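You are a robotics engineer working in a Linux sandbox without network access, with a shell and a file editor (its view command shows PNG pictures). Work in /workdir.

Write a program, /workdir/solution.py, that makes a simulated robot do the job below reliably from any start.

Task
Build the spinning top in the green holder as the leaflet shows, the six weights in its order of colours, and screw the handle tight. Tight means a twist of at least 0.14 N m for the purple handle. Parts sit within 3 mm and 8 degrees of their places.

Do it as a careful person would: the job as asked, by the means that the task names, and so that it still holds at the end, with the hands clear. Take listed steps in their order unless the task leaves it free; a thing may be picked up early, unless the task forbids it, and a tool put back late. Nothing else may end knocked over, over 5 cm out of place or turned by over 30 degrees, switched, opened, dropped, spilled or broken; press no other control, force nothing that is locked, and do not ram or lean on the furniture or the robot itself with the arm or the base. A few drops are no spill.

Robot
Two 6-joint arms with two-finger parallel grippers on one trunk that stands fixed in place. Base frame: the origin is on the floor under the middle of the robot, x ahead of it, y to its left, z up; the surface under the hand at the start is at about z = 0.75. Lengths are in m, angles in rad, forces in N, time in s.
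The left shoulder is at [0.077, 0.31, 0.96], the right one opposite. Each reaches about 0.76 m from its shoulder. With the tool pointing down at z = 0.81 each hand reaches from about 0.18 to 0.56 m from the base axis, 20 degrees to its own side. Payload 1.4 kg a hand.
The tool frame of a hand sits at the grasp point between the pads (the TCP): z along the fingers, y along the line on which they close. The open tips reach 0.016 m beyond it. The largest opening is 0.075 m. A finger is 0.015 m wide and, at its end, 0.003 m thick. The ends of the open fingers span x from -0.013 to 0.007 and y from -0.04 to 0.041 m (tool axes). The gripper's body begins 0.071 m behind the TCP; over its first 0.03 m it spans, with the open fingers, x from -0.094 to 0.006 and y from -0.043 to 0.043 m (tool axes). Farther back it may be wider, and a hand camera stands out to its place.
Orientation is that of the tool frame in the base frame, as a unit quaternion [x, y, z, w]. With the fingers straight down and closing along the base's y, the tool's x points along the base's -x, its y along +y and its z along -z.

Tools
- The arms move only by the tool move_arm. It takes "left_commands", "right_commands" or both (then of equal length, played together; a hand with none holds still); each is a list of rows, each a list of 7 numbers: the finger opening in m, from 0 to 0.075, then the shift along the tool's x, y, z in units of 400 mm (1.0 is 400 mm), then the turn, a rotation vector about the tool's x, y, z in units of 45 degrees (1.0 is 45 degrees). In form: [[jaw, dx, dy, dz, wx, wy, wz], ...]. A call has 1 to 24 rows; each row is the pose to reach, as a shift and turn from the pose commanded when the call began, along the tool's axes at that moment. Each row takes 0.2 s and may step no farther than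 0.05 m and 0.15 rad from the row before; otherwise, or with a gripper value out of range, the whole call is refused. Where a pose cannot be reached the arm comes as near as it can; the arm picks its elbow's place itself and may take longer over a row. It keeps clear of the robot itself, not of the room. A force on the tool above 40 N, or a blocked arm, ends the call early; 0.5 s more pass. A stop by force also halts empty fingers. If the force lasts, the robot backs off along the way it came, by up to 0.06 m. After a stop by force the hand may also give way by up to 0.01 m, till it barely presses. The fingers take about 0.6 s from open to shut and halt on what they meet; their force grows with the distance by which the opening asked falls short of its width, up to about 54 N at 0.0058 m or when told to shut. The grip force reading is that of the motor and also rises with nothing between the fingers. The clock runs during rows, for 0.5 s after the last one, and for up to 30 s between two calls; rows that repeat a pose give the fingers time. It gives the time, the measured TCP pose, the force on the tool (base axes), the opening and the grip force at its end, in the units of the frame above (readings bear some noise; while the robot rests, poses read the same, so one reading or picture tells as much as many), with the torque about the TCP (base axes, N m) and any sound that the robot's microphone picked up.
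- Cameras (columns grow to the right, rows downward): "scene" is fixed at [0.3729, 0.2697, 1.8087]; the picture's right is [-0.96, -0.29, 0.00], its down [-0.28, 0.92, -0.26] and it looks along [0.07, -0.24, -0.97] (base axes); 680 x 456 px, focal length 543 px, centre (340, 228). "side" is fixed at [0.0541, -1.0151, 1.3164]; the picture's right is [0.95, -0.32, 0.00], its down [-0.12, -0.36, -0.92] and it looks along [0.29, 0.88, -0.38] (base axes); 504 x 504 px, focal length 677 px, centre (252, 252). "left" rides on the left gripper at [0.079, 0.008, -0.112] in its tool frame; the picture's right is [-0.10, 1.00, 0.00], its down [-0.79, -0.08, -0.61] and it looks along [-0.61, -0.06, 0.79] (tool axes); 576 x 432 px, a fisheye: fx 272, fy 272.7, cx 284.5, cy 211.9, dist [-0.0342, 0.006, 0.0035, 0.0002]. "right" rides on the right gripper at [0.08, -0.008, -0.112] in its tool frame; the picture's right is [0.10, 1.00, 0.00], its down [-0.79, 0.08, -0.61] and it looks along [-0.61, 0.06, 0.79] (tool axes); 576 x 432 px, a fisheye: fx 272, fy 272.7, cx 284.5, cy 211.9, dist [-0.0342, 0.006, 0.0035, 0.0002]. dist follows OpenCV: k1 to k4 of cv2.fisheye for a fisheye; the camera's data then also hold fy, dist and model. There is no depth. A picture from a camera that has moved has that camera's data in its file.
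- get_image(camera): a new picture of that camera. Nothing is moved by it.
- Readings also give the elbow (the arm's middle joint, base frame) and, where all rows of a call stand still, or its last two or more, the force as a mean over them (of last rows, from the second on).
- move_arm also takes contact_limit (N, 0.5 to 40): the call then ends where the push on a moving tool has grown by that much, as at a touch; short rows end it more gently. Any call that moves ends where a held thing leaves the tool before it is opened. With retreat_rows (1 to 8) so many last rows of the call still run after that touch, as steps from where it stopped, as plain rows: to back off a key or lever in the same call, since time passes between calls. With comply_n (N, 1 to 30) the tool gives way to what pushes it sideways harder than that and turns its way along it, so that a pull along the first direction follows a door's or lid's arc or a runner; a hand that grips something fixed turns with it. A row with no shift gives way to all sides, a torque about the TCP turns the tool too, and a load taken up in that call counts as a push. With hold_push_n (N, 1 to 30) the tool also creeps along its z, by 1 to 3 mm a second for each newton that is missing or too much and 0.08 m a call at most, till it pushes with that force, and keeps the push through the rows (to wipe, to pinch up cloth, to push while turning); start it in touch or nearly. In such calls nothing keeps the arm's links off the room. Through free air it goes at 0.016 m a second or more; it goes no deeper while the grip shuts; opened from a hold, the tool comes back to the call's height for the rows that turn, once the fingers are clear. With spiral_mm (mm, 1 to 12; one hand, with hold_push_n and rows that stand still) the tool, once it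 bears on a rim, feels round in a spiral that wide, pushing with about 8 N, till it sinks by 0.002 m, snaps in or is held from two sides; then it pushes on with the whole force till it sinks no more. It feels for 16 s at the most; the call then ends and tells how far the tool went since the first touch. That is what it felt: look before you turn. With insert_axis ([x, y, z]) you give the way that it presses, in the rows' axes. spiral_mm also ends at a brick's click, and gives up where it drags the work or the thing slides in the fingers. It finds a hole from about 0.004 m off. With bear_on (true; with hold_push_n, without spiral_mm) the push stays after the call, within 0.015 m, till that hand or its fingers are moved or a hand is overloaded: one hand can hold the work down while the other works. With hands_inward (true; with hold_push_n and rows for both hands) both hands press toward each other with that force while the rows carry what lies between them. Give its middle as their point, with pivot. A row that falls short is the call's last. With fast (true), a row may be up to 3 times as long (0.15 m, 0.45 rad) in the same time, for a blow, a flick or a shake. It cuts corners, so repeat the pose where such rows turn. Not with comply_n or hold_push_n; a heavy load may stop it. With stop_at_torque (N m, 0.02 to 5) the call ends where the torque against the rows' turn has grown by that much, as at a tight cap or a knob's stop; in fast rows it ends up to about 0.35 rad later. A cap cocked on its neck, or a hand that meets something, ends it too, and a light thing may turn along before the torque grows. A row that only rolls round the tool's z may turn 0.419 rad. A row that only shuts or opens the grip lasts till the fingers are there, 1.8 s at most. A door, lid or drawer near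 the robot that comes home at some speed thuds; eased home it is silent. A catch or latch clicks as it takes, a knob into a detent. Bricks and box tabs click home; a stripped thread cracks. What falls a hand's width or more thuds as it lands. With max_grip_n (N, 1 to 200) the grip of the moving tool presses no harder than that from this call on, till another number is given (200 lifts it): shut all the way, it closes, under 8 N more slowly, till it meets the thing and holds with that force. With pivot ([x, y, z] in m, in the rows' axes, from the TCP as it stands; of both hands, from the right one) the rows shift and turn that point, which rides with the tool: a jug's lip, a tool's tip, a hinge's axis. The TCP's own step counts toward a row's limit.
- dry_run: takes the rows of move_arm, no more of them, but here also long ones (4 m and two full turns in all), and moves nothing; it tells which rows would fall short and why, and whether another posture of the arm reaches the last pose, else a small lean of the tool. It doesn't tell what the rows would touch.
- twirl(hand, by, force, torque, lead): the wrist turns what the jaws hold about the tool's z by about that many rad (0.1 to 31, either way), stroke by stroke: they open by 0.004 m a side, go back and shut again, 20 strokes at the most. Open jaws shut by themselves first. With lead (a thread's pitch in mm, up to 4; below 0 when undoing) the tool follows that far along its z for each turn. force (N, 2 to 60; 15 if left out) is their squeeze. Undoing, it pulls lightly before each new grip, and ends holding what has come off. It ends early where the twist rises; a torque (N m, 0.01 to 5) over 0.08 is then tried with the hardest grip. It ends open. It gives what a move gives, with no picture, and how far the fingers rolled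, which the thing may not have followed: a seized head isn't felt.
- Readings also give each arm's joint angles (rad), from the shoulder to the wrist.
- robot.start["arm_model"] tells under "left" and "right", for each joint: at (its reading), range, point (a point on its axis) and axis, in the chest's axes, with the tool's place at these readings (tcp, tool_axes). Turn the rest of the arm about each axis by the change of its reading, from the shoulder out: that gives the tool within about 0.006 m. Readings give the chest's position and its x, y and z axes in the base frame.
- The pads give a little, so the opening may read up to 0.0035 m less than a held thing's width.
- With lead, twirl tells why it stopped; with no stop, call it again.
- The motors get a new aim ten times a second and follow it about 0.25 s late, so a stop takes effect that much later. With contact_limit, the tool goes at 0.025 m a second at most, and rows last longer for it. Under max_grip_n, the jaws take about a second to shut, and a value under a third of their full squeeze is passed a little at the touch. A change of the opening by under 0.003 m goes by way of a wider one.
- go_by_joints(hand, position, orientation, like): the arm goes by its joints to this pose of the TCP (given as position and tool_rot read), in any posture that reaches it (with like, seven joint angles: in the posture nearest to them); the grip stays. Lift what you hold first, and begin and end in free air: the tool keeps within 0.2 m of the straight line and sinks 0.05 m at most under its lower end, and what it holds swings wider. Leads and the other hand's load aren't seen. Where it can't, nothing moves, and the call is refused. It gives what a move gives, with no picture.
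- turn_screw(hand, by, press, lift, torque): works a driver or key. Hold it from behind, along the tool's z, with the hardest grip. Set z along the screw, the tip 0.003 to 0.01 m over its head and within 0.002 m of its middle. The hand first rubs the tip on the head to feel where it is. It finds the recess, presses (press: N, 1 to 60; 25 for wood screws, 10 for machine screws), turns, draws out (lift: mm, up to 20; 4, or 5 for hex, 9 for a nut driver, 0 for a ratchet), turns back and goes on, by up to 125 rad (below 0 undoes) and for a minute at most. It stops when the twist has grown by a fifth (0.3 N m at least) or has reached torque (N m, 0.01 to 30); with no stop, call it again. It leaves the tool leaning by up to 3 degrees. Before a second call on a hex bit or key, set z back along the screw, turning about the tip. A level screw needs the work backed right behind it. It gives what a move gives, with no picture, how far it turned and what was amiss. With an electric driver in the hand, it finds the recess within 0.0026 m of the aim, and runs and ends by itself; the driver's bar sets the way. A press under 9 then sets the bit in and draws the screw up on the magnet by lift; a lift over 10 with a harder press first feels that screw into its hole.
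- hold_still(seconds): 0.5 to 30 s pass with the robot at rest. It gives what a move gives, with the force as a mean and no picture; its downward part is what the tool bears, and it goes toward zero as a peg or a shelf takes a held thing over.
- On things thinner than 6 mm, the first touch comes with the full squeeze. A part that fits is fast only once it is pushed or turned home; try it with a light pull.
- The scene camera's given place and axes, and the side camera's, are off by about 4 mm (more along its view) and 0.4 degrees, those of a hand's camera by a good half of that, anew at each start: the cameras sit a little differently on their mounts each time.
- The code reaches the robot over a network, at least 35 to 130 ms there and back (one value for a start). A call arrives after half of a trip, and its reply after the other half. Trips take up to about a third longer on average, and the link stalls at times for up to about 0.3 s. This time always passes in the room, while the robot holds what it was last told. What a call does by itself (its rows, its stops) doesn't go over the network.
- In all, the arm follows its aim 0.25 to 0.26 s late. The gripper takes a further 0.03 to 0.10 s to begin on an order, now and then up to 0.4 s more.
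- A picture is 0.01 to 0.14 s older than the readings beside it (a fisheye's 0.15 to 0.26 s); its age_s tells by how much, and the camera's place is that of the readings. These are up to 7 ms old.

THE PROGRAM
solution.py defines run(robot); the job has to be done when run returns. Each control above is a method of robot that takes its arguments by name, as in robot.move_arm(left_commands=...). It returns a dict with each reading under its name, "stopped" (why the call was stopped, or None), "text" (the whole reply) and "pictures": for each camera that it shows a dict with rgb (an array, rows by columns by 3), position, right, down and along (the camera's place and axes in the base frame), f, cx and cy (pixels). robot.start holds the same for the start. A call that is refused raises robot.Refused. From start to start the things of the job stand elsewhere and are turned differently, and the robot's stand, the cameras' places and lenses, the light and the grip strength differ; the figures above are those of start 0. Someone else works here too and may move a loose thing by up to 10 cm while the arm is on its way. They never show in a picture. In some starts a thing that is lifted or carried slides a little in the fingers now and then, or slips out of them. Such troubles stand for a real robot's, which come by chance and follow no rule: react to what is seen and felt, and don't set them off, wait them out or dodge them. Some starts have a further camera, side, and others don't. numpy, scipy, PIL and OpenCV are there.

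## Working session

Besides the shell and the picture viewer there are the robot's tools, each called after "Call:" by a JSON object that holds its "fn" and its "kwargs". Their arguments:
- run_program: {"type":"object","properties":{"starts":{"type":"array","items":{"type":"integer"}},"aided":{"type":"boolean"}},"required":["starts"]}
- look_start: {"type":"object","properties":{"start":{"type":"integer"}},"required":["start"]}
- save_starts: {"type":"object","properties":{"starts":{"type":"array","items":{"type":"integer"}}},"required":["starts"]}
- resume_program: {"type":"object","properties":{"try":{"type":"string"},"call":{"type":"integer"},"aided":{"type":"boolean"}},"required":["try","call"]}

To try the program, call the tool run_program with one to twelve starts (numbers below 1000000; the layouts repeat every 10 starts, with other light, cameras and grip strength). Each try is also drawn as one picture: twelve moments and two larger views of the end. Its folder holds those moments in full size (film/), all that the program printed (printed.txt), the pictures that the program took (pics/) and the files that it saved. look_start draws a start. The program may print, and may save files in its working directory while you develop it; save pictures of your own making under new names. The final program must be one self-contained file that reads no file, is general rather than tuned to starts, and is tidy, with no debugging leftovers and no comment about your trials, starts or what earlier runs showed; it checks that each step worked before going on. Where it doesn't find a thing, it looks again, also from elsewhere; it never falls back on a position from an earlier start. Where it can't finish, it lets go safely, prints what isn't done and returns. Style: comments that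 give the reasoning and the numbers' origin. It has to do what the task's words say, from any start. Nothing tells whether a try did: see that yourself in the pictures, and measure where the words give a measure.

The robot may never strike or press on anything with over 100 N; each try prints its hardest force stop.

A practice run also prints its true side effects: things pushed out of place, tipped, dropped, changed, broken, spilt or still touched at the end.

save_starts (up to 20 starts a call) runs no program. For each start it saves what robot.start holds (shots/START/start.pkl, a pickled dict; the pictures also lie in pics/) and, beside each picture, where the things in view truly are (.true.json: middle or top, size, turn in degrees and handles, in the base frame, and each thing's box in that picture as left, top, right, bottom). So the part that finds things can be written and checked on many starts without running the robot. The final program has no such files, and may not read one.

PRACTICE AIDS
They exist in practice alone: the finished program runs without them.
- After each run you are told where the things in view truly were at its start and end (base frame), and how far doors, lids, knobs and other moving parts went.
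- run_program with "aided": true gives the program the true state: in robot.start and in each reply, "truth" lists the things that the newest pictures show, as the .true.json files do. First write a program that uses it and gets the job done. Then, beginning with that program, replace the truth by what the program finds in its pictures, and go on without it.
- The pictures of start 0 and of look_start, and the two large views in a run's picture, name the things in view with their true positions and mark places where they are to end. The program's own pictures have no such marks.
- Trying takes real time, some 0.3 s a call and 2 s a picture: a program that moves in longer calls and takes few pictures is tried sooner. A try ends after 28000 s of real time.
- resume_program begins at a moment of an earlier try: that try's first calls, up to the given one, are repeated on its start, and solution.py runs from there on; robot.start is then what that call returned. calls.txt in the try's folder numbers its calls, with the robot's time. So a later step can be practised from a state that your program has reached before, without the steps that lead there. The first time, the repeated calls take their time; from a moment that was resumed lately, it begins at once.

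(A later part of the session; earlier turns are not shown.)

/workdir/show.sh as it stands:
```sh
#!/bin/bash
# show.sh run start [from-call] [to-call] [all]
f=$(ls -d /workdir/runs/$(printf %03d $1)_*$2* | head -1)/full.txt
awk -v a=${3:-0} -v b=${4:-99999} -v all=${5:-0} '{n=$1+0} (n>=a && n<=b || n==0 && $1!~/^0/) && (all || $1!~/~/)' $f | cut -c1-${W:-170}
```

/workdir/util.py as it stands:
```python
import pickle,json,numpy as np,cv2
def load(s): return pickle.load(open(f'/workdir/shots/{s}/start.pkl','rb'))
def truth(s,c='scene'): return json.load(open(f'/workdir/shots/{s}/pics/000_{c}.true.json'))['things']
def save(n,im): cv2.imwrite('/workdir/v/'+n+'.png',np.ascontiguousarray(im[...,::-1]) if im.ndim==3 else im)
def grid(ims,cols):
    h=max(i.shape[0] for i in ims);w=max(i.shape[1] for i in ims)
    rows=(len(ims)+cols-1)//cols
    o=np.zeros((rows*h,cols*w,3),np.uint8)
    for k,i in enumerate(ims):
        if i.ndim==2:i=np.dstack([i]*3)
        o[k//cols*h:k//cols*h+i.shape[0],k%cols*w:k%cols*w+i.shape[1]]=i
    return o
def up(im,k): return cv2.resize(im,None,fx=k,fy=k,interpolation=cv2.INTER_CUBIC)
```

```bash
cd /workdir && cat src/p60_planning.py src/x_dev.py dev.py
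```

```text
# ---------------------------------------------------------------- choosing grips and ways

@cache
def hand_balls(jaw):
    """Balls that fill the hand: rows of centre (tool frame), radius and the room that each needs."""
    rows = []
    for z in np.array([15.5, 10, 3, -5, -14, -22, -30, -37, -47, -62]) * MM:
        back, thickness = np.interp(z, FINGER[0], FINGER[1]), np.interp(z, FINGER[0], FINGER[2])
        need = np.interp(z, [-47 * MM, -10 * MM, 10 * MM], [5 * MM, 1.2 * MM, 0.5 * MM])
        for x in np.linspace(back, 7 * MM, 3 + int(-back / (12 * MM))):
            rows += [(x, side * (jaw / 2 + out), z, 0, need) for side in (1, -1) for out in (0, thickness)]
    body = [(x, y, -86, 15, 6) for x in (-79, -56, -32, -9) for y in (-28, 0, 28)]
    body += [(-44, 0, z, 34, 6) for z in (-115, -145, -175)]
    body += [(x, 0, -120, 9, 6) for x in (0, 15, 30, 45, 60)] + [(88, 0, -124, 22, 7)]  # The camera on its stalk.
    return np.vstack([rows, np.array(body) * MM])


def arm_balls(chain, q):
    """The same for the forearm and the wrist, in the base frame."""
    _, points, _ = chain.forward(q)
    centres = np.vstack([np.linspace(points[2], points[3], 8), points[4]])
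    return np.c_[centres, np.tile([45 * MM, 10 * MM], (len(centres), 1))]


def placed(T, balls):
    return np.c_[apply(T, balls[:, :3]), balls[:, 3:]]


def room(balls, things, least_need=0.0):
    """The least distance of a ball from the table, the robot's beam and the things, over what it needs.

    Below zero it is the depth of an overlap in mm.
    """
    p, radius, need = balls[:, :3], balls[:, 3], np.maximum(balls[:, 4], least_need)
    free = np.minimum(p[:, 2] - TABLE, np.maximum(p[:, 0] - 0.135, p[:, 2] - 0.91))
    for thing in things:
        if thing.T is not None:
            own = apply(inv(thing.T), p)
            near = np.linalg.norm(own - thing.shape.middle, axis=1) < thing.shape.reach + radius + 3 * need + 2 * MM
            if near.any():
                free[near] = np.minimum(free[near], thing.shape.distance(own[near]))
    return min(((free - radius) / np.where(free > radius, need, 1 * MM)).min(), 3.0)


class Clutter:
    """The dark trays and crates on the table: the space through which no picture sees anything light."""

    STEP = 8 * MM

    def __init__(self, cameras, things):
        self.T, self.shape, self.middle, self.reach, self.skin = np.eye(4), self, np.zeros(3), np.inf, np.zeros((1, 3))
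        grid = np.stack([level_grid(TABLE + z, self.STEP) for z in np.arange(1, 24) * self.STEP], 2)
        self.corner, points = grid[0, 0, 0], grid.reshape(-1, 3)
        # Nearer than this, all pictures look toward the robot's own dark stand.
        filled = np.nonzero((points[:, 0] > 0.22) & (np.hypot(points[:, 0], points[:, 1]) > 0.3))[0]
        views, olive = np.zeros((2, len(points)))
        for camera in cameras:
            uv = camera.project(points[filled])
            dark = ~camera.covers(uv) | (sample(cv2.dilate(camera.colours["dark"], np.ones((3, 3))), uv) > 0.5)
            filled = filled[dark]
            shown = in_sight(camera, points[filled], [])
            views[filled] += shown
            olive[filled] += shown * sample(camera.colours["olive"], uv[dark])
        # That space reaches higher than the things: the olive crate is 130 mm high, the black tray 50 mm.
        filled = filled[((views >= 2) & (points[:, 2] < TABLE + np.where(olive > 0.3 * views, 0.14, 0.05)))[filled]]
        for thing in things:
            if thing.T is not None:
                filled = filled[thing.shape.distance(apply(inv(thing.T), points[filled])) > 16 * MM]
        labels = ndimage.label(np.isin(np.arange(len(points)), filled).reshape(grid.shape[:3]))[0]
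        standing = np.nonzero(np.bincount(labels[..., 1].ravel())[1:] * self.STEP ** 2 > 0.06 ** 2)[0] + 1
        solid = np.logical_or.accumulate(np.isin(labels, standing)[..., ::-1], 2)[..., ::-1]
        self.away = ndimage.distance_transform_edt(~solid) * self.STEP if solid.any() else np.ones(solid.shape)

    def distance(self, points):
        at = (points - self.corner) / self.STEP
        beyond = np.linalg.norm(at - np.clip(at, 0, np.array(self.away.shape) - 1), axis=1)
        return ndimage.map_coordinates(self.away, at.T, order=1, mode="nearest") + (beyond - 0.3) * self.STEP


def load_room(shape, T, things):
    """The same for a carried part. Both ways round, since a thin rod can pass between the points of a disc."""
    least = room(np.c_[apply(T, shape.skin), np.tile([0, 5 * MM], (len(shape.skin), 1))], things)
    for thing in things:
        if thing.T is not None and np.linalg.norm(apply(T, shape.middle) - apply(thing.T, thing.shape.middle)) < (
                shape.reach + thing.shape.reach + 15 * MM):
            least = min(least, shape.distance(apply(inv(T) @ thing.T, thing.shape.skin)).min() / (5 * MM))
    return least


def raised(arm, T, rise, pull=0.0):
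    """The posture `rise` above a pose, drawn toward the shoulder by `pull`, or more if the reach demands."""
    for pull in np.arange(pull, 0.2, 0.015):
        q = arm.posture(shifted(T, rise * UP - pull * heading(arm.azimuth(T[:3, 3]))))
        if q is not None:
            return q
    return None


def room_at(arm, q, things):
    """The room that a travelling arm has in a posture. Its load may slide down in the fingers on the way."""
    T = arm.chain.true_pose(q)[0]
    hand = hand_balls(round(max(arm.jaw, arm.width), 3))
    least = room(np.vstack([placed(T, hand), arm_balls(arm.chain, q)]), things, 6 * MM)
    for slide in (0, 10 * MM) if arm.held else ():
        least = min(least, load_room(arm.held.shape, shifted(T @ arm.hold, -slide * UP), things))
    return least


def route(arm, goal, things):
    """Postures that lead to the posture `goal` over or round the things, with the least detour."""
    if goal is None:
        raise Trouble("a pose is out of reach")
    tight = [(q, room_at(arm, q, things) - 0.3) for q in (arm.q, goal)]

    def apart(a, b):  # Roughly in steps of 10 mm at the hand.
        return np.abs((b - a) * [1, 1, 1, 0.5, 0.4, 0.3]).max() / 0.025

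    def lack_along(postures, too_much):
        """The most room that is lacking on the way. Near a tight end, less room will do."""
        on_way = np.vstack([np.linspace(a, b, 2 + int(apart(a, b))) for a, b in zip([arm.q] + postures, postures)])
        lack = 0.0
        for q in np.random.default_rng(0).permutation(on_way):
            lack = max(lack, min(2.6, *(there + 0.2 * apart(q, end) for end, there in tight)) - room_at(arm, q, things))
            if lack > too_much:
                break
        return lack

    def above(q, rise, pull=0.0):
        return raised(arm, arm.chain.true_pose(q)[0], rise, pull) if rise else q

    rises = (0, 0.03, 0.07, 0.12, 0.18)
    starts, ends = ({rise: above(q, rise) for rise in rises} for q in (arm.q, goal))
    best, least = None, 2.2
    for first, last, *arch in sorted(((a, b, *arch) for a in rises for b in rises
                                      for arch in ((0, 0), (0.04, 0), (0.1, 0), (0.04, 0.12))), key=sum):
        if starts[first] is None or ends[last] is None:
            continue
        middle = above((starts[first] + ends[last]) / 2, *arch)
        way = [q for q, rise in ((starts[first], first), (middle, arch[0]), (ends[last], last)) if rise and q is not None]
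        lack = lack_along(way + [goal], least - 0.1)
        if lack <= least - 0.1:
            best, least = way + [goal], lack
        if least <= 0.1:
            break
    dbg("   route", first, last, arch, "lack %.1f" % least, level=2 if least <= 0.1 else 1)  #DBG
    if best is None:
        raise Trouble("there is no free way for the arm")
    return best


class Handling:
    """How a kind of part is gripped and fitted, in mm from its foot.

    The pads meet it at `grip`, where it is `width` wide. Its foot ends up at `seat` on the part that
    carries it, starts to engage `entry` above that, and is let go `short` above it.
    """

    def __init__(self, grip, width, seat, entry, short, play):
        self.grip, self.width, self.seat, self.entry, self.short, self.play = np.array([grip, width, seat, entry, short, play]) * MM


HANDLING = {CONE: Handling(grip=141, width=7, seat=6, entry=46, short=0.5, play=3),
            RING: Handling(grip=18.5, width=58, seat=83.4, entry=72.1, short=9, play=2),
            ROTOR: Handling(grip=24, width=24, seat=93.6, entry=61.9, short=0.5, play=0.8),
            WEIGHT: Handling(grip=20, width=22, seat=8.4, entry=8.6, short=2, play=1.4),
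            COVER: Handling(grip=15, width=24, seat=126.2, entry=29.3, short=0.5, play=0.9),
            HANDLE: Handling(grip=13.5, width=26.2, seat=142.2, entry=13.3, short=7.5, play=0.8)}
HOVER = 70 * MM  # From this height over a grip the hand clears all that is loose on the table.


def grips(thing, azimuth):
    """Poses of the tool in the thing's frame with which the fingers close level on it, and their leans."""
    if tilt_of(thing.T) > 0.3:
        rolls = np.arctan2(thing.T[2, 1], thing.T[2, 0]) + np.array([0, np.pi])
    elif thing.shape is RING:  # With a corner on the tool's x, two flats face the pads.
        rolls = np.arange(6) * 60 * DEG
    else:
        rolls = azimuth - yaw_of(thing.T) + np.arange(-100, 101, 20) * DEG
    for roll in rolls:
        for lean in np.array([0, 10, 17, 24, 30, 35, 40, 45, 50, 55, 60]) * DEG:
            R = tool_axes(roll, lean)
            yield pose(R, HANDLING[thing.shape].grip * UP - R @ PAD), lean


def twist_of(arm, T):
    """How far the hand is turned away from the arm's own heading."""
    return wrap(np.arctan2(-T[0, 1], T[1, 1]) - arm.azimuth(T[:3, 3]))


def strain(arm, T, jaw, things, least_need=0.0):
    """A cost for working at this pose: it grows near the end of the reach and near things."""
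    least = room(placed(T, hand_balls(jaw)), things, least_need)
    q = arm.posture(T) if least > -1 else None
    if q is None:
        return np.inf
    least = min(least, room(arm_balls(arm.chain, q), things))
    spare = np.minimum(q - arm.chain.range[:, 0], arm.chain.range[:, 1] - q)
    return tightness(least) + 50 * max(0.9 - q[2], 0) ** 2 + 100 * (np.maximum(0.2 - spare, 0) ** 2).sum()


def tightness(least):
    return (3 - least) ** 2 + 20 * (least < 1) + 40 * (least < 0.3)


def best_seat(arm, thing, grip, seat, things, limit=np.inf):
    """The seat's turn, of those that look alike, at which the part is best fitted with this grip, and the cost."""
    how = HANDLING[thing.shape]
    if thing.shape.six_fold:
        seats = [seat @ upright([0, 0, 0], k * 60 * DEG) for k in range(6)]
    else:
        seats = [seat @ upright([0, 0, 0], turn * DEG - twist_of(arm, seat @ grip)) for turn in range(-60, 61, 20)]
    best = None
    for cost, option in sorted((((twist_of(arm, s @ grip) / (40 * DEG)) ** 2, s) for s in seats), key=lambda pair: pair[0]):
        for rise in (how.short, how.entry + 10 * MM):
            if cost < limit:
                cost += strain(arm, shifted(option @ grip, rise * UP), how.width + 8 * MM, things) / 2
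        if cost < limit:
            best, limit = option, cost
    return best, limit


def plan(arms, thing, seat, things, limit=60.0):
    """The arm and grip with which a thing is best taken from the table and brought to its seat."""
    how, others = HANDLING[thing.shape], [other for other in things if other is not thing]
    jaw = min(how.width + 16 * MM, OPEN)
    # A lean of some 20 degrees reaches far and still lets the camera look down on the work.
    options = [(((lean - 22 * DEG) / (18 * DEG)) ** 2 + (twist_of(arm, thing.T @ grip) / (60 * DEG)) ** 2 + 0.3 * i, arm, grip)
               for i, arm in enumerate(arms) for grip, lean in grips(thing, arm.azimuth(thing.centre))]
    best = None, None
    for cost, arm, grip in sorted(options, key=lambda option: option[0]):
        if cost >= limit or abs(twist_of(arm, thing.T @ grip)) > 125 * DEG:
            continue
        if room(placed(thing.T @ grip, hand_balls(jaw)), [thing]) < 1:
            continue
        cost += strain(arm, thing.T @ grip, jaw, others, 1 * MM)
        over = raised(arm, thing.T @ grip, HOVER) if cost < limit else None
        if over is not None:
            way = arm.chain.true_pose(over)[0][:3, 3] - (thing.T @ grip)[:3, 3]
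            least = min(room(placed(shifted(thing.T @ grip, share * way), hand_balls(jaw)), others, 1 * MM) for share in (0.3, 0.6, 1, 1.5))
            cost += tightness(least)
            turned, more = best_seat(arm, thing, grip, seat, others, limit - cost)
            if turned is not None:
                best, limit = (arm, grip), cost + more
    return *best, limit




# ================================================================ dev shim
import pickle, sys, types, traceback, time
np.set_printoptions(precision=1, suppress=True, linewidth=220)
DEV = SimpleNamespace(calls=0, truth=[], log=[], looks=[], t=0, job=None, out=open('full.txt', 'w'))
LIMIT = 760
def mmdeg(x): return np.r_[x[:3] / MM, x[3:] / DEG]
def dbg(*a, level=1):
    text = ' '.join('[' + ' '.join('%.1f' % v for v in x.ravel()) + ']' if isinstance(x, np.ndarray) else str(x) for x in a)
    DEV.out.write('%d%s%s\n' % (DEV.calls, ' ' if level <= 1 else '~', text)); DEV.out.flush()
    if level <= 0: print(text)
def versus(thing):
    if thing.T is None: return 'none'
    tr = [t for t in DEV.truth if t['name'] == thing.name]
    p = apply(thing.T, thing.shape.middle)
    if not tr: return 'at(%.0f %.0f %.0f)t%.1f' % (*(p / MM), tilt_of(thing.T) / DEG)
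    t = min(tr, key=lambda t: np.linalg.norm(p - t['centre']))
    return 'err(%.1f %.1f %.1f)z%.0f t%.1f/%d' % (*((p - t['centre']) / MM), t['centre'][2] / MM, tilt_of(thing.T) / DEG, t['tilt'])
def handle_truth():
    d = {t['name']: t for t in DEV.truth}
    return (d['purple handle']['centre'][2], d['purple handle']['yaw'] - d['orange cone']['yaw']) if 'purple handle' in d and 'orange cone' in d else ''
class Proxy:
    def __init__(s, robot): s.r = robot; s.start = robot.start; s.Refused = robot.Refused
    def __getattr__(s, name):
        def call(**kw):
            assert DEV.calls < LIMIT, 'call limit'
            r = getattr(s.r, name)(**kw); DEV.calls += 1; DEV.t = r.get('t', DEV.t)
            if name == 'get_image' and 'truth' in r: DEV.truth = r['truth']
            DEV.log.append((DEV.calls, name, {k: v for k, v in kw.items() if not k.endswith('commands')}, {k: v for k, v in r.items() if k != 'pictures'}))
            odd = [x for x in r.get('text', '').split('\n') if name != 'get_image' and x and not x.startswith(('left_', 'right_', 'chest', 't:', 'left joints', 'right joints', 'truth', 'stops so far'))]
            if odd: dbg('  !', name, str(odd)[:400])
            return r
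        return call
SHAPES = {k: v for k, v in globals().items() if isinstance(v, Shape)}
_m = sys.modules['sol'] = types.ModuleType('sol')
for _k, _v in list(globals().items()):
    if isinstance(_v, type) and _v.__module__ == Shape.__module__ and _v is not Shape: _v.__module__ = 'sol'; setattr(_m, _k, _v)
class Pick(pickle.Pickler):
    def persistent_id(s, o):
        if isinstance(o, Shape): return [k for k, v in SHAPES.items() if v is o][0]
        if isinstance(o, Proxy): return 'robot'
        if isinstance(o, np.ndarray) and o.ndim >= 2 and o.shape[0] > 400 and o.shape[1] > 400 and o.shape[0] != o.shape[1]: return 'none'
def checkpoint(job, name):
    dbg('CHECKPOINT', name, 't=%.0f cpu=%.0f' % (DEV.t, time.process_time()), level=2)
    with open('cp%d.pkl' % DEV.calls, 'wb') as f: Pick(f).dump(job)
_look = Arm.look
def look(self, survey):
    c = _look(self, survey)
    DEV.looks.append(dict(call=DEV.calls, side=self.side, T=c.T.copy(), mount=c.mount, jaw=c.jaw, tool=self.tool, hold=self.hold, held=None if self.held is None else DEV.job.things.index(self.held),
                          things=[(t.name, None if t.T is None else t.T.copy(), t.built_in) for t in DEV.job.things], truth=DEV.truth, q=self.q, read=self.read, known=c.known))
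    return c
Arm.look = look
def run(robot):
    robot = Proxy(robot)
    if RESUME:
        class Un(pickle.Unpickler):
            def persistent_load(s, k): return robot if k == 'robot' else SHAPES.get(k)
        job = Un(open(RESUME, 'rb')).load(); DEV.calls = int(RESUME.split('cp')[-1][:-4])
    else:
        job = Job(robot)
    DEV.job = job
    try:
        experiment(job) if 'experiment' in globals() else job.build()
    except Exception:
        dbg(traceback.format_exc().replace('\n', '\n%d~' % DEV.calls), level=2); dbg(traceback.format_exc()[-150:], level=0)
    finally:
        pickle.dump((DEV.log, DEV.looks), open('log.pkl', 'wb'))
        dbg('calls', DEV.calls, 't', DEV.t, 'cpu %.0f' % time.process_time(), 'tight', job.tight, level=0)
import os
os.environ.setdefault('OPENBLAS_NUM_THREADS','1')
from util import *
import glob,time,sys
for _f in sorted(glob.glob('/workdir/src/p*.py')): exec(compile(open(_f).read(),_f,'exec'))
np.set_printoptions(precision=4,suppress=True,linewidth=200)
def log(n,s='*'): return pickle.load(open(sorted(glob.glob(f'/workdir/runs/{n:03d}_start{s}/log.pkl'))[0],'rb'))
def circ(c,r,z,n=40,yaw=0):
    a=np.linspace(0,2*np.pi,n+1)+yaw;return np.c_[c[0]+r*np.cos(a),c[1]+r*np.sin(a),np.full(n+1,z)]
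def poly(im,uv,k,col=(255,0,255)): cv2.polylines(im,[np.round(((uv+.5)*k-.5)*16).astype(np.int32)],False,col,1,cv2.LINE_AA,4)
def rect(v,x0,x1,y0,y1,res,z=0.75):
    X,Y=np.meshgrid(np.arange(x1,x0,-res),np.arange(y1,y0,-res),indexing='ij')
    uv=v.project(np.dstack([X,Y,X*0+z])).astype(np.float32)
    return cv2.remap(v.rgb,uv[...,0],uv[...,1],cv2.INTER_CUBIC)
def rd(r,side): return np.array(r[side+'_joint angles'])[Chain.USED],pose(Rotation.from_quat(r[side+'_tool_rot']).as_matrix(),r[side+'_position'])
def views(s):
    D=pickle.load(open(f'/workdir/ba{s}.pkl','rb'));V=[]
    for d in D[:-1]:
        c=Camera(d['pic']);c.T=d['T'];c.d=d;V.append(c)
    return V,{t['name']:t for t in D[-1]['truth']},D[-1]
def zoom(c,p,half,n=300,ret=False):
    p=np.array(p);z=unit(p-c.T[:3,3]);x=unit(np.cross(z,UP));y=np.cross(z,x)
    a=np.linspace(-half,half,n);X,Y=np.meshgrid(a,a)
    uv=c.project(p+X[...,None]*x+Y[...,None]*y).astype(np.float32)
    im=cv2.remap(c.rgb,uv[...,0],uv[...,1],cv2.INTER_CUBIC)
    def f(P):
        d=P-c.T[:3,3];k=np.linalg.norm(p-c.T[:3,3])/(d@z)
        return (np.stack([d@x*k,d@y*k],-1)+half)/(2*half)*(n-1)
    return (im,f) if ret else im
def mk(): return [Thing('holder',HOLDER,'green'),Thing('green rotor',ROTOR,'green'),Thing('orange cone',CONE,'orange'),Thing('purple handle',HANDLE,'purple')]+[Thing(c+' weight',WEIGHT,c) for c in ('red','yellow','blue')*2]+[Thing('white ring',RING,'pale'),Thing('clear cover',COVER,'pale')]
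def dbg(*a,level=1):
    if level<=1: print(*[np.round(x,1) if isinstance(x,np.ndarray) else x for x in a])
SH={'cone':CONE,'ring':RING,'rotor':ROTOR,'weight':WEIGHT,'cover':COVER,'handle':HANDLE}
def tpose(t):
    sh=SH[t['name'].split()[-1]];R=rotv([0,0,t['yaw']*DEG])@rotv([t['tilt']*DEG,0,0]);return pose(R,np.array(t['centre'])-R@sh.middle)
def rdir(n,s=''): return sorted(glob.glob(f'/workdir/runs/{n:03d}_start{s}*'))[0]
def looks(n,s=''):
    d=rdir(n,s);L,K=pickle.load(open(d+'/log.pkl','rb'))
    F=[f for f in sorted(glob.glob(d+'/pics/*_left.png')+glob.glob(d+'/pics/*_right.png'),key=lambda f:int(f.split('/')[-1].split('_')[0]))][-len(K):]
    out={}
    off=int(F[-1].split('/')[-1].split('_')[0])-K[-1]['call']
    for k in K:
        k['file']=d+'/pics/%03d_%s.png'%(k['call']+off,k['side']);out[k['call']]=SimpleNamespace(**k)
    return out,L
def cam(k):
    p=json.load(open(k.file[:-4]+'.json'));p['rgb']=cv2.imread(k.file)[...,::-1].copy();c=Camera(p);c.T=k.T;c.mount=k.mount;c.jaw=k.jaw;return c
def thingsof(k):
    o=[]
    for i,(n,T,b) in enumerate(k.things):
        w=n.split();t=Thing(n,dict(SH,holder=HOLDER)[w[1]],'pale' if w[0] in('white','clear') else w[0]);t.T=k.tool@k.hold if i==k.held else T;t.built_in=b;o.append(t)
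    return o
def bright(im): return np.clip(im*(215/np.percentile(im,97)),0,255).astype(np.uint8)
def overlay(c,th,p,half,n=400,only=None):
    im,f=zoom(c,p,half,n,True);im=bright(im)
    for t in (th if only is None else only):
        if t.T is None or np.linalg.norm(t.centre-p)>half*3:continue
        P=outline(t.shape,t.T,c,[x for x in th if x is not t])[0]
        for u in f(P):cv2.circle(im,(int(u[0]*16),int(u[1]*16)),8,(255,0,255),-1,cv2.LINE_AA,4)
    return im
import types
SHAPES={k:v for k,v in globals().items() if isinstance(v,Shape)}
def mmdeg(x): return np.r_[x[:3]/MM,x[3:]/DEG]
def versus(t): return ''
def loadjob(n,s,call):
    m=sys.modules['sol']=types.ModuleType('sol');m.__dict__.update({k:v for k,v in globals().items() if isinstance(v,type)})
    class Un(pickle.Unpickler):
        def persistent_load(s,k): return SHAPES.get(k)
    return Un(open(rdir(n,s)+'/cp%d.pkl'%call,'rb')).load()
def rawcam(k):
    p=json.load(open(k.file[:-4]+'.json'));p['rgb']=cv2.imread(k.file)[...,::-1].copy();return Camera(p)
def surveyviews(n,s):
    K,L=looks(n,s);cp=min(int(f.split('cp')[-1][:-4]) for f in glob.glob(rdir(n,s)+'/cp*.pkl'));job=loadjob(n,s,cp)
    F=[K[c].file for c in K if c<=cp]+sorted(glob.glob(rdir(n,s)+'/pics/*_scene.png'))[1:2]
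    V=[sh.camera for sh in job.survey.shots];assert len(V)==len(F),(len(V),len(F))
    for v,f in zip(V,F): v.rgb=cv2.imread(f)[...,::-1].copy();v.shrink()
    return job,V
```

```bash
cd /workdir && cat src/p20_camera.py
```

```text
# ---------------------------------------------------------------- cameras and their true poses

def sample(image, uv):
    """Bilinear values of a float32 image at pixel positions of any shape."""
    flat = np.asarray(uv, np.float32).reshape(-1, 2)
    grid = np.vstack([flat, np.zeros((256 - len(flat) % 256, 2), np.float32)]).reshape(-1, 256, 2)
    out = cv2.remap(image, grid, None, cv2.INTER_LINEAR, borderMode=cv2.BORDER_REPLICATE)
    return out.reshape((-1,) + image.shape[2:])[:len(flat)].reshape(np.shape(uv)[:-1] + image.shape[2:])


# Hue from and to in degrees, least saturation and least value against the table's. Under all lights
# the parts' hues lie near red 0, orange 20, yellow 47, green 140, blue 221 and purple 250.
HUES = {"red": (-22, 10, 0.28, 0.3), "orange": (10, 33, 0.5, 0.2), "yellow": (36, 62, 0.4, 0.3),
        "green": (105, 175, 0.28, 0.05), "blue": (208, 235, 0.36, 0.2), "purple": (238, 285, 0.28, 0.12),
        "olive": (60, 150, 0.12, 0.02)}
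# A finger's wedge at several z of the tool: the x of its sloping back, and its thickness.
FINGER = np.array([(-62, -96, 27), (-47, -94, 27), (-37, -60, 21), (-22, -38, 12), (-14, -31, 8), (3, -15, 4.5),
                   (15.5, -4, 3)]).T * MM
PAD = np.array([0, 0, 8 * MM])  # The middle of the pads' ends, in the tool frame.


def level_grid(z, step):
    """Points on a level all over what the hands can reach in front of the robot."""
    x, y = np.meshgrid(np.arange(0.12, 0.84, step), np.arange(-0.46, 0.5, step))
    return np.dstack([x, y, np.full_like(x, z)])


def edge_directions(image):
    """Cosine and sine of twice each pixel's gradient angle, fading out where there is only noise."""
    gx, gy = cv2.Sobel(image, -1, 1, 0) / 8, cv2.Sobel(image, -1, 0, 1) / 8
    xx, yy, xy = (gx * gx).sum(2), (gy * gy).sum(2), (gx * gy).sum(2)
    level = 0.5 * (xx + yy + cv2.dilate(xx + yy, np.ones((3, 3)))) + 2.0 ** 2
    return np.dstack([xx - yy, 2 * xy]) / level[..., None]


class Camera:
    """A picture with its lens. T is the camera's pose: x right, y down, z along its view."""

    def __init__(self, picture):
        self.rgb = np.asarray(picture["rgb"])
        self.h, self.w = self.rgb.shape[:2]
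        axes = np.array([picture["right"], picture["down"], picture["along"]], float).T
        self.T = pose(Rotation.from_matrix(axes).as_matrix(), picture["position"])
        self.f = np.array([picture["f"], picture.get("fy", picture["f"])], float)
        self.c = np.array([picture["cx"], picture["cy"]], float)
        self.fisheye = picture.get("model") == "fisheye"
        self.k = np.array(picture["dist"], float) if self.fisheye else None
        self.mount, self.jaw = None, None  # For a hand's camera: its pose in the tool frame, and the opening.

    def bend(self, angle):
        s = angle * angle
        return 1 + s * (self.k[0] + s * (self.k[1] + s * (self.k[2] + s * self.k[3])))

    def project(self, points):
        X = (np.asarray(points, float) - self.T[:3, 3]) @ self.T[:3, :3]
        if not self.fisheye:
            return X[..., :2] / np.maximum(X[..., 2:], MM) * self.f + self.c
        r = np.hypot(X[..., :1], X[..., 1:2]) + 1e-12
        angle = np.arctan2(r, X[..., 2:])
        return X[..., :2] / r * angle * self.bend(angle) * self.f + self.c

    def rays(self, uv):
        m = (np.asarray(uv, float) - self.c) / self.f
        if not self.fisheye:
            return unit(np.concatenate([m, np.ones_like(m[..., :1])], -1)) @ self.T[:3, :3].T
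        angle = bent = np.linalg.norm(m, axis=-1, keepdims=True)
        for _ in range(6):
            angle = bent / self.bend(angle)
        return np.concatenate([unit(m) * np.sin(angle), np.cos(angle)], -1) @ self.T[:3, :3].T

    def on_level(self, uv, z):
        d = self.rays(uv)
        return self.T[:3, 3] + d * ((z - self.T[2, 3]) / np.minimum(d[..., 2:], -1e-3))

    def slopes(self, points):
        """The points' pixels and the slopes (n, 2, 3) of these by the points' positions."""
        uv = self.project(points[:, None] + 1e-5 * np.eye(4, 3))
        return uv[:, 3], ((uv[:, :3] - uv[:, 3:]) / 1e-5).transpose(0, 2, 1)

    def covers(self, uv, margin=3):
        inside = (uv >= margin).all(-1) & (uv <= [self.w - 1 - margin, self.h - 1 - margin]).all(-1)
        if self.fisheye:  # Its picture circle is about as wide as the picture.
            inside &= np.linalg.norm(uv - self.c, axis=-1) < self.w / 2 - 6 - margin
        return inside

    def behind_fingers(self, points, margin=1.5 * MM):
        if self.mount is None:
            return np.zeros(len(points), bool)
        eye, p = self.mount[:3, 3], apply(self.mount @ inv(self.T), points)
        ray = p - eye
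        hidden = -ray[:, 0] > ray[:, 2] * np.tan(53 * DEG)  # Rays flatter than this meet the gripper's body.
        for z in np.r_[np.arange(-62, 0, 4), np.arange(0, 17.1, 1.7)] * MM:
            x, y = (eye + ray * ((z - eye[2]) / np.maximum(ray[:, 2:], MM)))[:, :2].T
            back, thickness = np.interp(z, FINGER[0], FINGER[1]), np.interp(z, FINGER[0], FINGER[2])
            out = np.abs(y) - self.jaw / 2
            hidden |= (z < p[:, 2]) & (x > back - margin) & (x < 7 * MM + margin) & (out > -margin) & (out < thickness + margin)
        return hidden

    @cached_property
    def colours(self):
        """For each colour, where the picture shows it. The table in front of the robot serves as white."""
        rgb = cv2.GaussianBlur(self.rgb.astype(np.float32), (0, 0), 0.7)
        uv = self.project(level_grid(TABLE, 10 * MM)[15:-15, 15:-15])
        table = sample(rgb, uv[self.covers(uv)]) if self.covers(uv).sum() > 50 else rgb[::8, ::8].reshape(-1, 3)
        white = np.median(table[table.mean(1) >= 0.6 * np.percentile(table.mean(1), 90)], 0)
        hue, saturation, value = cv2.split(cv2.cvtColor(rgb / (white + 1), cv2.COLOR_RGB2HSV))
        masks = {name: ((hue - low) % 360 < high - low) & (saturation > least) & (value > dark)
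                 for name, (low, high, least, dark) in HUES.items()}
        masks.update(pale=(saturation < 0.33) & (value > 0.3), dark=value < 0.5)
        return {name: mask.astype(np.float32) for name, mask in masks.items()}

    @cached_property
    def contrast(self):
        """The picture with hue stressed over brightness, so that edges of parts outdo those of shadows."""
        rgb = cv2.GaussianBlur(self.rgb.astype(np.float32), (0, 0), 0.7)
        grey = rgb.mean(2, keepdims=True)
        return 0.6 * grey + 1.3 * (rgb - grey)

    @cached_property
    def grain(self):
        return edge_directions(self.contrast)

    def shrink(self):
        """Frees what was derived from the picture."""
        for name in ("colours", "contrast", "grain"):
            self.__dict__.pop(name, None)

    def specks(self):
        """Pixels of small dark spots on even, light ground: the stains of the table top."""
        rgb = cv2.GaussianBlur(self.rgb.astype(np.float32), (0, 0), 1.0)
        grey = np.log(rgb.mean(2) + 4)
        spot = cv2.GaussianBlur(grey, (0, 0), 2.6) - cv2.GaussianBlur(grey, (0, 0), 0.6)
        grain = cv2.medianBlur(np.clip(np.abs(spot) * 4000, 0, 255).astype(np.uint8), 25) / 4000 * 1.48
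        v, u = np.nonzero((spot == cv2.dilate(spot, np.ones((7, 7)))) & (spot > np.maximum(4.5 * grain, 0.012)))
        keep = self.covers(np.c_[u, v], 8)
        u, v = u[keep], v[keep]
        around = np.c_[u, v][:, None] + (7 if self.fisheye else 5) * heading(np.arange(20) * np.pi / 10)[:, :2]
        ring, colour = sample(grey, around), sample(rgb, around)
        ground = (ring + np.roll(ring, 10, 1)) / 2  # Opposite pairs cancel the slope of a soft shadow.
        keep = ((np.ptp(ground, axis=1) < 0.6 * (ground.mean(1) - grey[v, u]) + 0.01) & (np.ptp(ring, axis=1) < 0.3)
                & ((np.ptp(colour, axis=2) / (colour.max(2) + 1)).max(1) < 0.45)
                & (colour.mean((1, 2)) > 0.33 * np.percentile(rgb[::8, ::8].mean(2), 90)))
        u, v = u[keep], v[keep]
        return np.c_[u + summit(spot[v, u - 1], spot[v, u], spot[v, u + 1]),
                     v + summit(spot[v - 1, u], spot[v, u], spot[v + 1, u])]


def summit(before, at, after):
    """Where the parabola through three samples peaks, counted from the middle one."""
    return (before - after) / (2 * np.minimum(before + after - 2 * at, -1e-9))


class Shot:
    """One picture in the survey: which specks it shows, and where the readings say it was taken."""

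    PLAY = 0.1 * DEG  # What a joint is off from pose to pose beyond the modelled flaws.

    def __init__(self, camera, chain=None, q=None, read=None, loaded=False):
        self.camera, self.chain, self.q, self.read = camera, chain, q, read
        self.given = camera.T.copy()
        # A hand that touches something bends unread, and then it takes more specks to tell its pose.
        self.play, self.least = (6 * self.PLAY, 7) if loaded else (self.PLAY, 4)
        self.ids, self.uv = np.zeros(0, int), np.zeros((0, 2))

    def expected(self):
        """The camera's expected pose, its slope by the arm's flaws, and the covariance left over."""
        if self.chain is None:  # A fixed camera: about 4 mm, more along its view, and 0.4 degrees.
            spread = np.diag(np.r_[[4 * MM] * 3, [0.4 * DEG] * 3] ** 2)
            spread[:3, :3] += np.outer(self.given[:3, 2], self.given[:3, 2]) * (10 * MM) ** 2
            return self.given, np.zeros((6, 0)), spread
        T, slope = self.chain.true_pose(self.q, self.read, inv(self.read) @ self.given)
        joints = slope[:, :6] * self.play * np.array([1.1, 0.6, 0.6, 0.8, 0.8, 1.1])
        return T, slope, joints @ joints.T + np.diag(np.r_[[0.15 * MM] * 3, [0.02 * DEG] * 3] ** 2)


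class Survey:
    """Finds the cameras' true poses and the arms' flaws from the specks on the table.

    The readings are some degrees off, far more than the parts' play allows. So the specks' places,
    all pictures' poses and both arms' flaws are fitted together (a bundle adjustment).
    """

    def __init__(self, chains):
        self.chains, self.shots = chains, []
        self.places, self.sightings = np.zeros((0, 3)), np.zeros(0, int)
        self.head = 22 * len(chains)
        self.adjust()

    def columns(self, shot, ids):
        flaws = [] if shot.chain is None else 22 * self.chains.index(shot.chain) + np.arange(22)
        return np.r_[flaws, (self.head + 2 * ids[:, None] + np.arange(2)).ravel()].astype(int)

    def add(self, shot, pioneer=False):
        """Sets the true pose of the shot's camera; returns how many known specks it shows.

        A picture that shows none is left out, unless it is to break new ground as a pioneer.
        """
        camera = shot.camera
        camera.T = shot.expected()[0]
        uv = camera.specks()
        if camera.fisheye:  # Farther off it mostly sees things that are not the table.
            uv = uv[np.linalg.norm(camera.on_level(uv, TABLE) - camera.T[:3, 3], axis=1) < 0.55]
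        ids, new = self.recognise(shot, uv)
        known = int((ids >= 0).sum())
        if known < shot.least:  # So few may match by chance.
            known, ids[:] = 0, -1
            if not pioneer:
                return 0
        new &= camera.fisheye
        ids[new] = len(self.places) + np.arange(new.sum())
        self.places = np.vstack([self.places, camera.on_level(uv[new], TABLE)])
        self.sightings = np.r_[self.sightings, np.zeros(new.sum(), int)]
        shot.ids, shot.uv = ids[ids >= 0], uv[ids >= 0]
        self.sightings[shot.ids] += 1
        for earlier in self.shots[:-2]:
            earlier.camera.shrink()
        self.shots.append(shot)
        self.forget()
        for _ in range(6):
            if self.adjust() < 1 * MM:
                break
        return known

    def forget(self):
        """A speck that twelve more pictures have not shown again was grain, or not on the table."""
        if len(self.shots) > 12:
            keep = np.ones(len(self.places), bool)
            old = self.shots[-13].ids
            keep[old] = self.sightings[old] > 1
            number = np.cumsum(keep) - 1
            for shot in self.shots:
                shot.ids, shot.uv = number[shot.ids[keep[shot.ids]]], shot.uv[keep[shot.ids]]
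            self.places, self.sightings = self.places[keep], self.sightings[keep]

    def recognise(self, shot, uv):
        """For each spot, the number of the speck that it is (or -1), and whether it is a new one.

        All specks look alike, so pairs of guesses are tried and the shift of the whole pattern
        that most other spots agree with wins.
        """
        camera = shot.camera
        ids, new = np.full(len(uv), -1), np.ones(len(uv), bool)
        shown = np.nonzero(camera.covers(camera.project(self.places), -20))[0]
        if len(shown) < 4 or len(uv) < 4:
            return ids, new
        _, slope, spread = shot.expected()
        at, by_place, by_pose = self.pixel_slopes(camera, shown)
        columns = self.columns(shot, shown)
        by_state = np.hstack([by_pose @ slope, by_place])
        state = self.covariance[np.ix_(columns, columns)]
        doubt = by_state @ state @ by_state.T + by_pose @ spread @ by_pose.T
        # The eight largest modes move the pattern as a whole; the rest is each speck's own doubt.
        values, vectors = np.linalg.eigh(doubt)
        modes = (vectors[:, -8:] * np.sqrt(np.maximum(values[-8:], 0))).reshape(-1, 2, 8)
        each = np.arange(len(shown))
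        whole = doubt.reshape(len(shown), 2, -1, 2)[each, :, each] + 0.35 ** 2 * np.eye(2)
        own = np.linalg.inv(whole - modes @ modes.transpose(0, 2, 1))
        miss = uv[None] - at[:, None]
        speck, spot = np.nonzero(np.einsum("msi,mij,msj->ms", miss, np.linalg.inv(whole), miss) < 25)
        if len(speck) < 4:
            return ids, new
        white = np.linalg.cholesky(own[speck]).transpose(0, 2, 1)
        A, b = white @ modes[speck], (white @ miss[speck, spot][..., None])[..., 0]
        H, g = (A.transpose(0, 2, 1) @ A).reshape(-1, 64), np.einsum("kij,ki->kj", A, b)
        tries = int(np.clip(len(speck) ** 2 / 8, 100, 4000))
        weights = np.zeros((tries, len(speck)))
        weights[np.arange(tries)[:, None], np.random.default_rng(0).integers(len(speck), size=(tries, 2))] = 1
        for tolerance in (10, 6, 4, 3, 3, 3):
            x = np.linalg.solve((weights @ H).reshape(-1, 8, 8) + np.eye(8), (weights @ g)[..., None])[..., 0]
            error = (((x @ A.reshape(-1, 8).T).reshape(tries, -1, 2) - b) ** 2).sum(2)
            weights = np.maximum(1 - error / tolerance ** 2, 0) ** 2
        best = (np.maximum(9 - error, 0).sum(1) - 0.5 * (x ** 2).sum(1)).argmax()
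        miss -= (modes @ x[best])[:, None]
        error = np.einsum("msi,mij,msj->ms", miss, own, miss)
        nearest = error.argmin(0)
        same = (error.min(0) < 12) & (error.argmin(1)[nearest] == np.arange(len(uv)))
        ids[same] = shown[nearest[same]]
        return ids, error.min(0) > 50

    def pixel_slopes(self, camera, ids):
        """Pixels of specks, and their slopes by the specks' places and by a nudge of the camera."""
        at, D = camera.slopes(self.places[ids])
        by_pose = np.concatenate([-D, np.cross(D, (self.places[ids] - camera.T[:3, 3])[:, None])], -1)
        by_place = np.zeros((len(ids), 2, len(ids), 2))
        by_place[np.arange(len(ids)), :, np.arange(len(ids))] = D[:, :, :2]
        return at, by_place.reshape(2 * len(ids), 2 * len(ids)), by_pose.reshape(-1, 6)

    def adjust(self):
        """One Gauss-Newton step, with each picture's pose eliminated; returns the largest shift."""
        size = self.head + 2 * len(self.places)
        H, g, later = np.eye(size), np.zeros(size), []
        for i, chain in enumerate(self.chains):
            part = slice(22 * i, 22 * i + 22)
            H[part, part], g[part] = chain.prior, -chain.prior @ chain.flaw
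        for shot in self.shots:
            T, slope, spread = shot.expected()
            at, by_place, by_pose = self.pixel_slopes(shot.camera, shot.ids)
            miss = (shot.uv - at).ravel()
            # A spot is good to 0.2 px. It counts less the worse it fits once the pose has followed.
            rest = miss - by_pose @ np.linalg.solve(by_pose.T @ by_pose + np.eye(6), by_pose.T @ miss)
            rest = (rest.reshape(-1, 2) ** 2).sum(1)
            weight = np.repeat(1 / 0.2 / np.sqrt(1 + (rest / 0.6 ** 2) ** 2), 2)
            white = np.linalg.cholesky(np.linalg.inv(spread)).T
            A = np.block([[by_pose * weight[:, None], np.zeros((len(miss), slope.shape[1])), by_place * weight[:, None]],
                          [white, -white @ slope, np.zeros((6, by_place.shape[1]))]])
            Hs, gs = A.T @ A, A.T @ np.r_[miss * weight, white @ gap(T, shot.camera.T)]
            follow = np.linalg.solve(Hs[:6, :6], np.c_[Hs[:6, 6:], gs[:6]])
            columns = self.columns(shot, shot.ids)
            H[np.ix_(columns, columns)] += Hs[6:, 6:] - Hs[6:, :6] @ follow[:, :-1]
            g[columns] += gs[6:] - Hs[6:, :6] @ follow[:, -1]
            later.append((shot.camera, columns, follow))
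        self.covariance = np.linalg.inv(H)
        x = self.covariance @ g
        for i, chain in enumerate(self.chains):
            chain.flaw += x[22 * i:22 * i + 22]
        self.places[:, :2] += x[self.head:].reshape(-1, 2)
        largest = 0.0
        for camera, columns, follow in later:
            step = follow[:, -1] - follow[:, :-1] @ x[columns]
            camera.T = nudged(camera.T, step)
            largest = max(largest, np.linalg.norm(step[:3]) + 0.3 * np.linalg.norm(step[3:]))
        return largest
```

```bash
cd /workdir && for s in 25 26; do echo == $s; W=150 ./show.sh 19 start$s; done
```

```text
== 25
42 leaflet 5 {('blue', 'yellow', 'red', 'blue', 'yellow', 'red')}
57    route 0.18 0.18 [0.04, 0.12] lack 0.2
84   on table 0.39 [0.6 0.4] 8
176   in hand 0.34 [0.0 0.4 0.1 0.0 -0.0 -0.0] err(1.4 5.0 -0.1)z870 t0.4/1 23
206   in hand 0.55 [4.0 0.4 -1.6 -0.1 12.2 0.9] err(2.0 4.3 -2.0)z872 t13.0/1 13
206   BLOCKED yellow weight [-2.4 -0.8 -0.1] tilt 12.4 [0.4 0.2 1.5]
216   BLOCKED yellow weight [4.4 0.8 6.0] tilt 1.3 [-2.3 2.1 6.0]
224   in hand 0.28 [0.2 0.1 0.1 -0.0 -0.0 0.0] err(2.8 4.0 -1.6)z872 t1.1/11 15
228  plan red weight right cost 8.8 lean 50 twist -0
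234 TROUBLE the red weight is not where it was
236 TROUBLE no hand can take the red weight to its place
238 TROUBLE no hand can take the red weight to its place
240 TROUBLE no hand can take the red weight to its place
242 TROUBLE no hand can take the red weight to its place
242 py", line 1662, in add
    raise Trouble(f"no hand can take the {thing.name} to its place")
sol.Trouble: no hand can take the red weight to its place

242 calls 242 t 391.0 cpu 113 tight False
== 26
42 leaflet 6 {('blue', 'yellow', 'red', 'blue', 'yellow', 'red')}
154   in hand 0.52 [-1.3 0.0 -2.9 0.1 -0.0 -0.0] err(0.3 5.3 2.1)z790 t0.2/0 11
160   in hand 0.37 [0.7 -0.1 1.7 0.0 -0.0 -0.0] err(-1.3 4.5 0.6)z881 t0.4/0 14
164   in hand 0.42 [-0.6 0.4 -1.4 0.0 0.0 -0.0] err(-1.3 5.1 2.7)z877 t0.8/1 14
164   BLOCKED blue weight [0.7 -0.3 10.7] tilt 1.5 [2.6 -0.3 9.7]
167   in hand 0.47 [-1.0 -0.3 2.2 0.1 -4.5 -0.0] err(-0.1 4.0 0.7)z880 t4.8/1 14
171   in hand 0.47 [2.7 0.3 -2.1 0.1 10.1 -0.1] err(-1.8 5.2 1.6)z878 t11.0/5 16
171   BLOCKED blue weight [-0.9 -0.6 11.0] tilt 9.9 [0.9 -1.4 13.1]
180   in hand 0.39 [-0.0 0.0 -0.0 0.0 -0.0 -0.0] err(-1.4 4.7 1.0)z871 t0.5/5 13
268   BLOCKED blue weight [0.3 -0.3 9.6] tilt 1.0 [-5.4 -3.6 5.8]
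276   BLOCKED blue weight [1.1 0.6 9.5] tilt 1.7 [1.1 1.2 9.7]
314   in hand 0.54 [-8.3 -0.8 4.9 0.0 -29.3 0.0] err(4.1 3.4 -2.2)z871 t28.2/1 25
314   BLOCKED yellow weight [6.2 -6.4 0.6] tilt 29.0 [0.5 0.0 0.7]
317   in hand 0.55 [5.0 0.8 12.2 0.1 0.0 0.3] err(3.7 4.1 -14.5)z878 t28.2/1 22
322   ! move_arm ['left hand out of reach, approached as far as the arm can: row 3 (row 3: joint 4 at its end (1 is at the shoulder); short by 0.003 m
322 TROUBLE the arm fell short of a pose
327   in hand 0.60 [-12.4 -0.0 5.9 -0.1 -19.3 -0.1] err(3.5 7.0 -22.2)z917 t18.7/30 30
328   ! move_arm ['left hand out of reach, approached as far as the arm can: row 3 (row 3: joint 4 at its end (1 is at the shoulder); short by 0.003 m
328 TROUBLE the arm fell short of a pose
333   in hand 0.65 [3.7 -0.6 -8.2 0.0 -0.0 -0.1] err(-1.5 1.1 -12.9)z811 t0.2/48 31
339 TROUBLE the yellow weight could not be fitted as it was held
343 TROUBLE the yellow weight is not where it was
345  plan yellow weight left cost 6.5 lean 60 twist 58
360   in hand 0.58 [-1.8 -0.6 2.9 0.2 0.0 -0.3] err(-0.3 3.0 -3.9)z788 t90.1/89 34
372   in hand 0.61 [-2.0 -0.3 0.7 -0.1 -4.6 0.2] err(4.3 0.6 0.7)z873 t3.8/1 10
398   in hand 0.28 [-0.0 0.4 0.0 0.0 -0.1 -0.0] err(0.4 3.5 1.0)z885 t1.0/1 17
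404   in hand 0.29 [-0.9 1.0 -3.3 0.3 5.6 -0.7] err(-1.0 4.0 3.9)z870 t4.6/1 19
408 SEATED red weight 0.30 [0.0 -0.8 -0.4 0.2 -0.3 0.2] err(0.5 3.2 -0.5)z870 t1.2/0
439 NOT SEATED clear cover 0.62 [-3.0 1.4 0.1 -1.1 -2.5 -0.0] err(0.8 3.7 -0.0)z890 t0.0/0
439 TROUBLE the clear cover is not seen in its place
466   BLOCKED clear cover [-0.2 -1.5 29.4] tilt 1.1 [3.7 -1.4 9.8]
473   BLOCKED clear cover [-1.0 -2.0 29.3] tilt 0.9 [1.8 0.0 11.7]
663   stroke gap 2.3 twist 0.07 [-3.2 1.9 0.7] False (0.928, -13.0)
672   stroke gap 1.9 twist 0.06 [-4.9 1.4 0.7] False (0.927, -141.0)
681   ! move_arm ['stopped in row 11 (left hand): the torque grew by the amount asked; the commanded pose is now the measured one']
682   stroke gap 1.5 twist 0.02 [0.3 1.1 0.8] True (0.927, 87.0)
684    tighten -0.00 [0.5 0.1 0.7]
686    tighten 0.26 [-2.9 1.4 -0.3]
688    tighten 0.25 [0.8 -0.8 3.0]
690    tighten 0.25 [-1.3 0.9 0.0]
692    tighten 0.39 [2.0 -1.7 4.1]
694    tighten 0.37 [-3.2 -0.6 1.0]
699 calls 699 t 999.3 cpu 99 tight True
```

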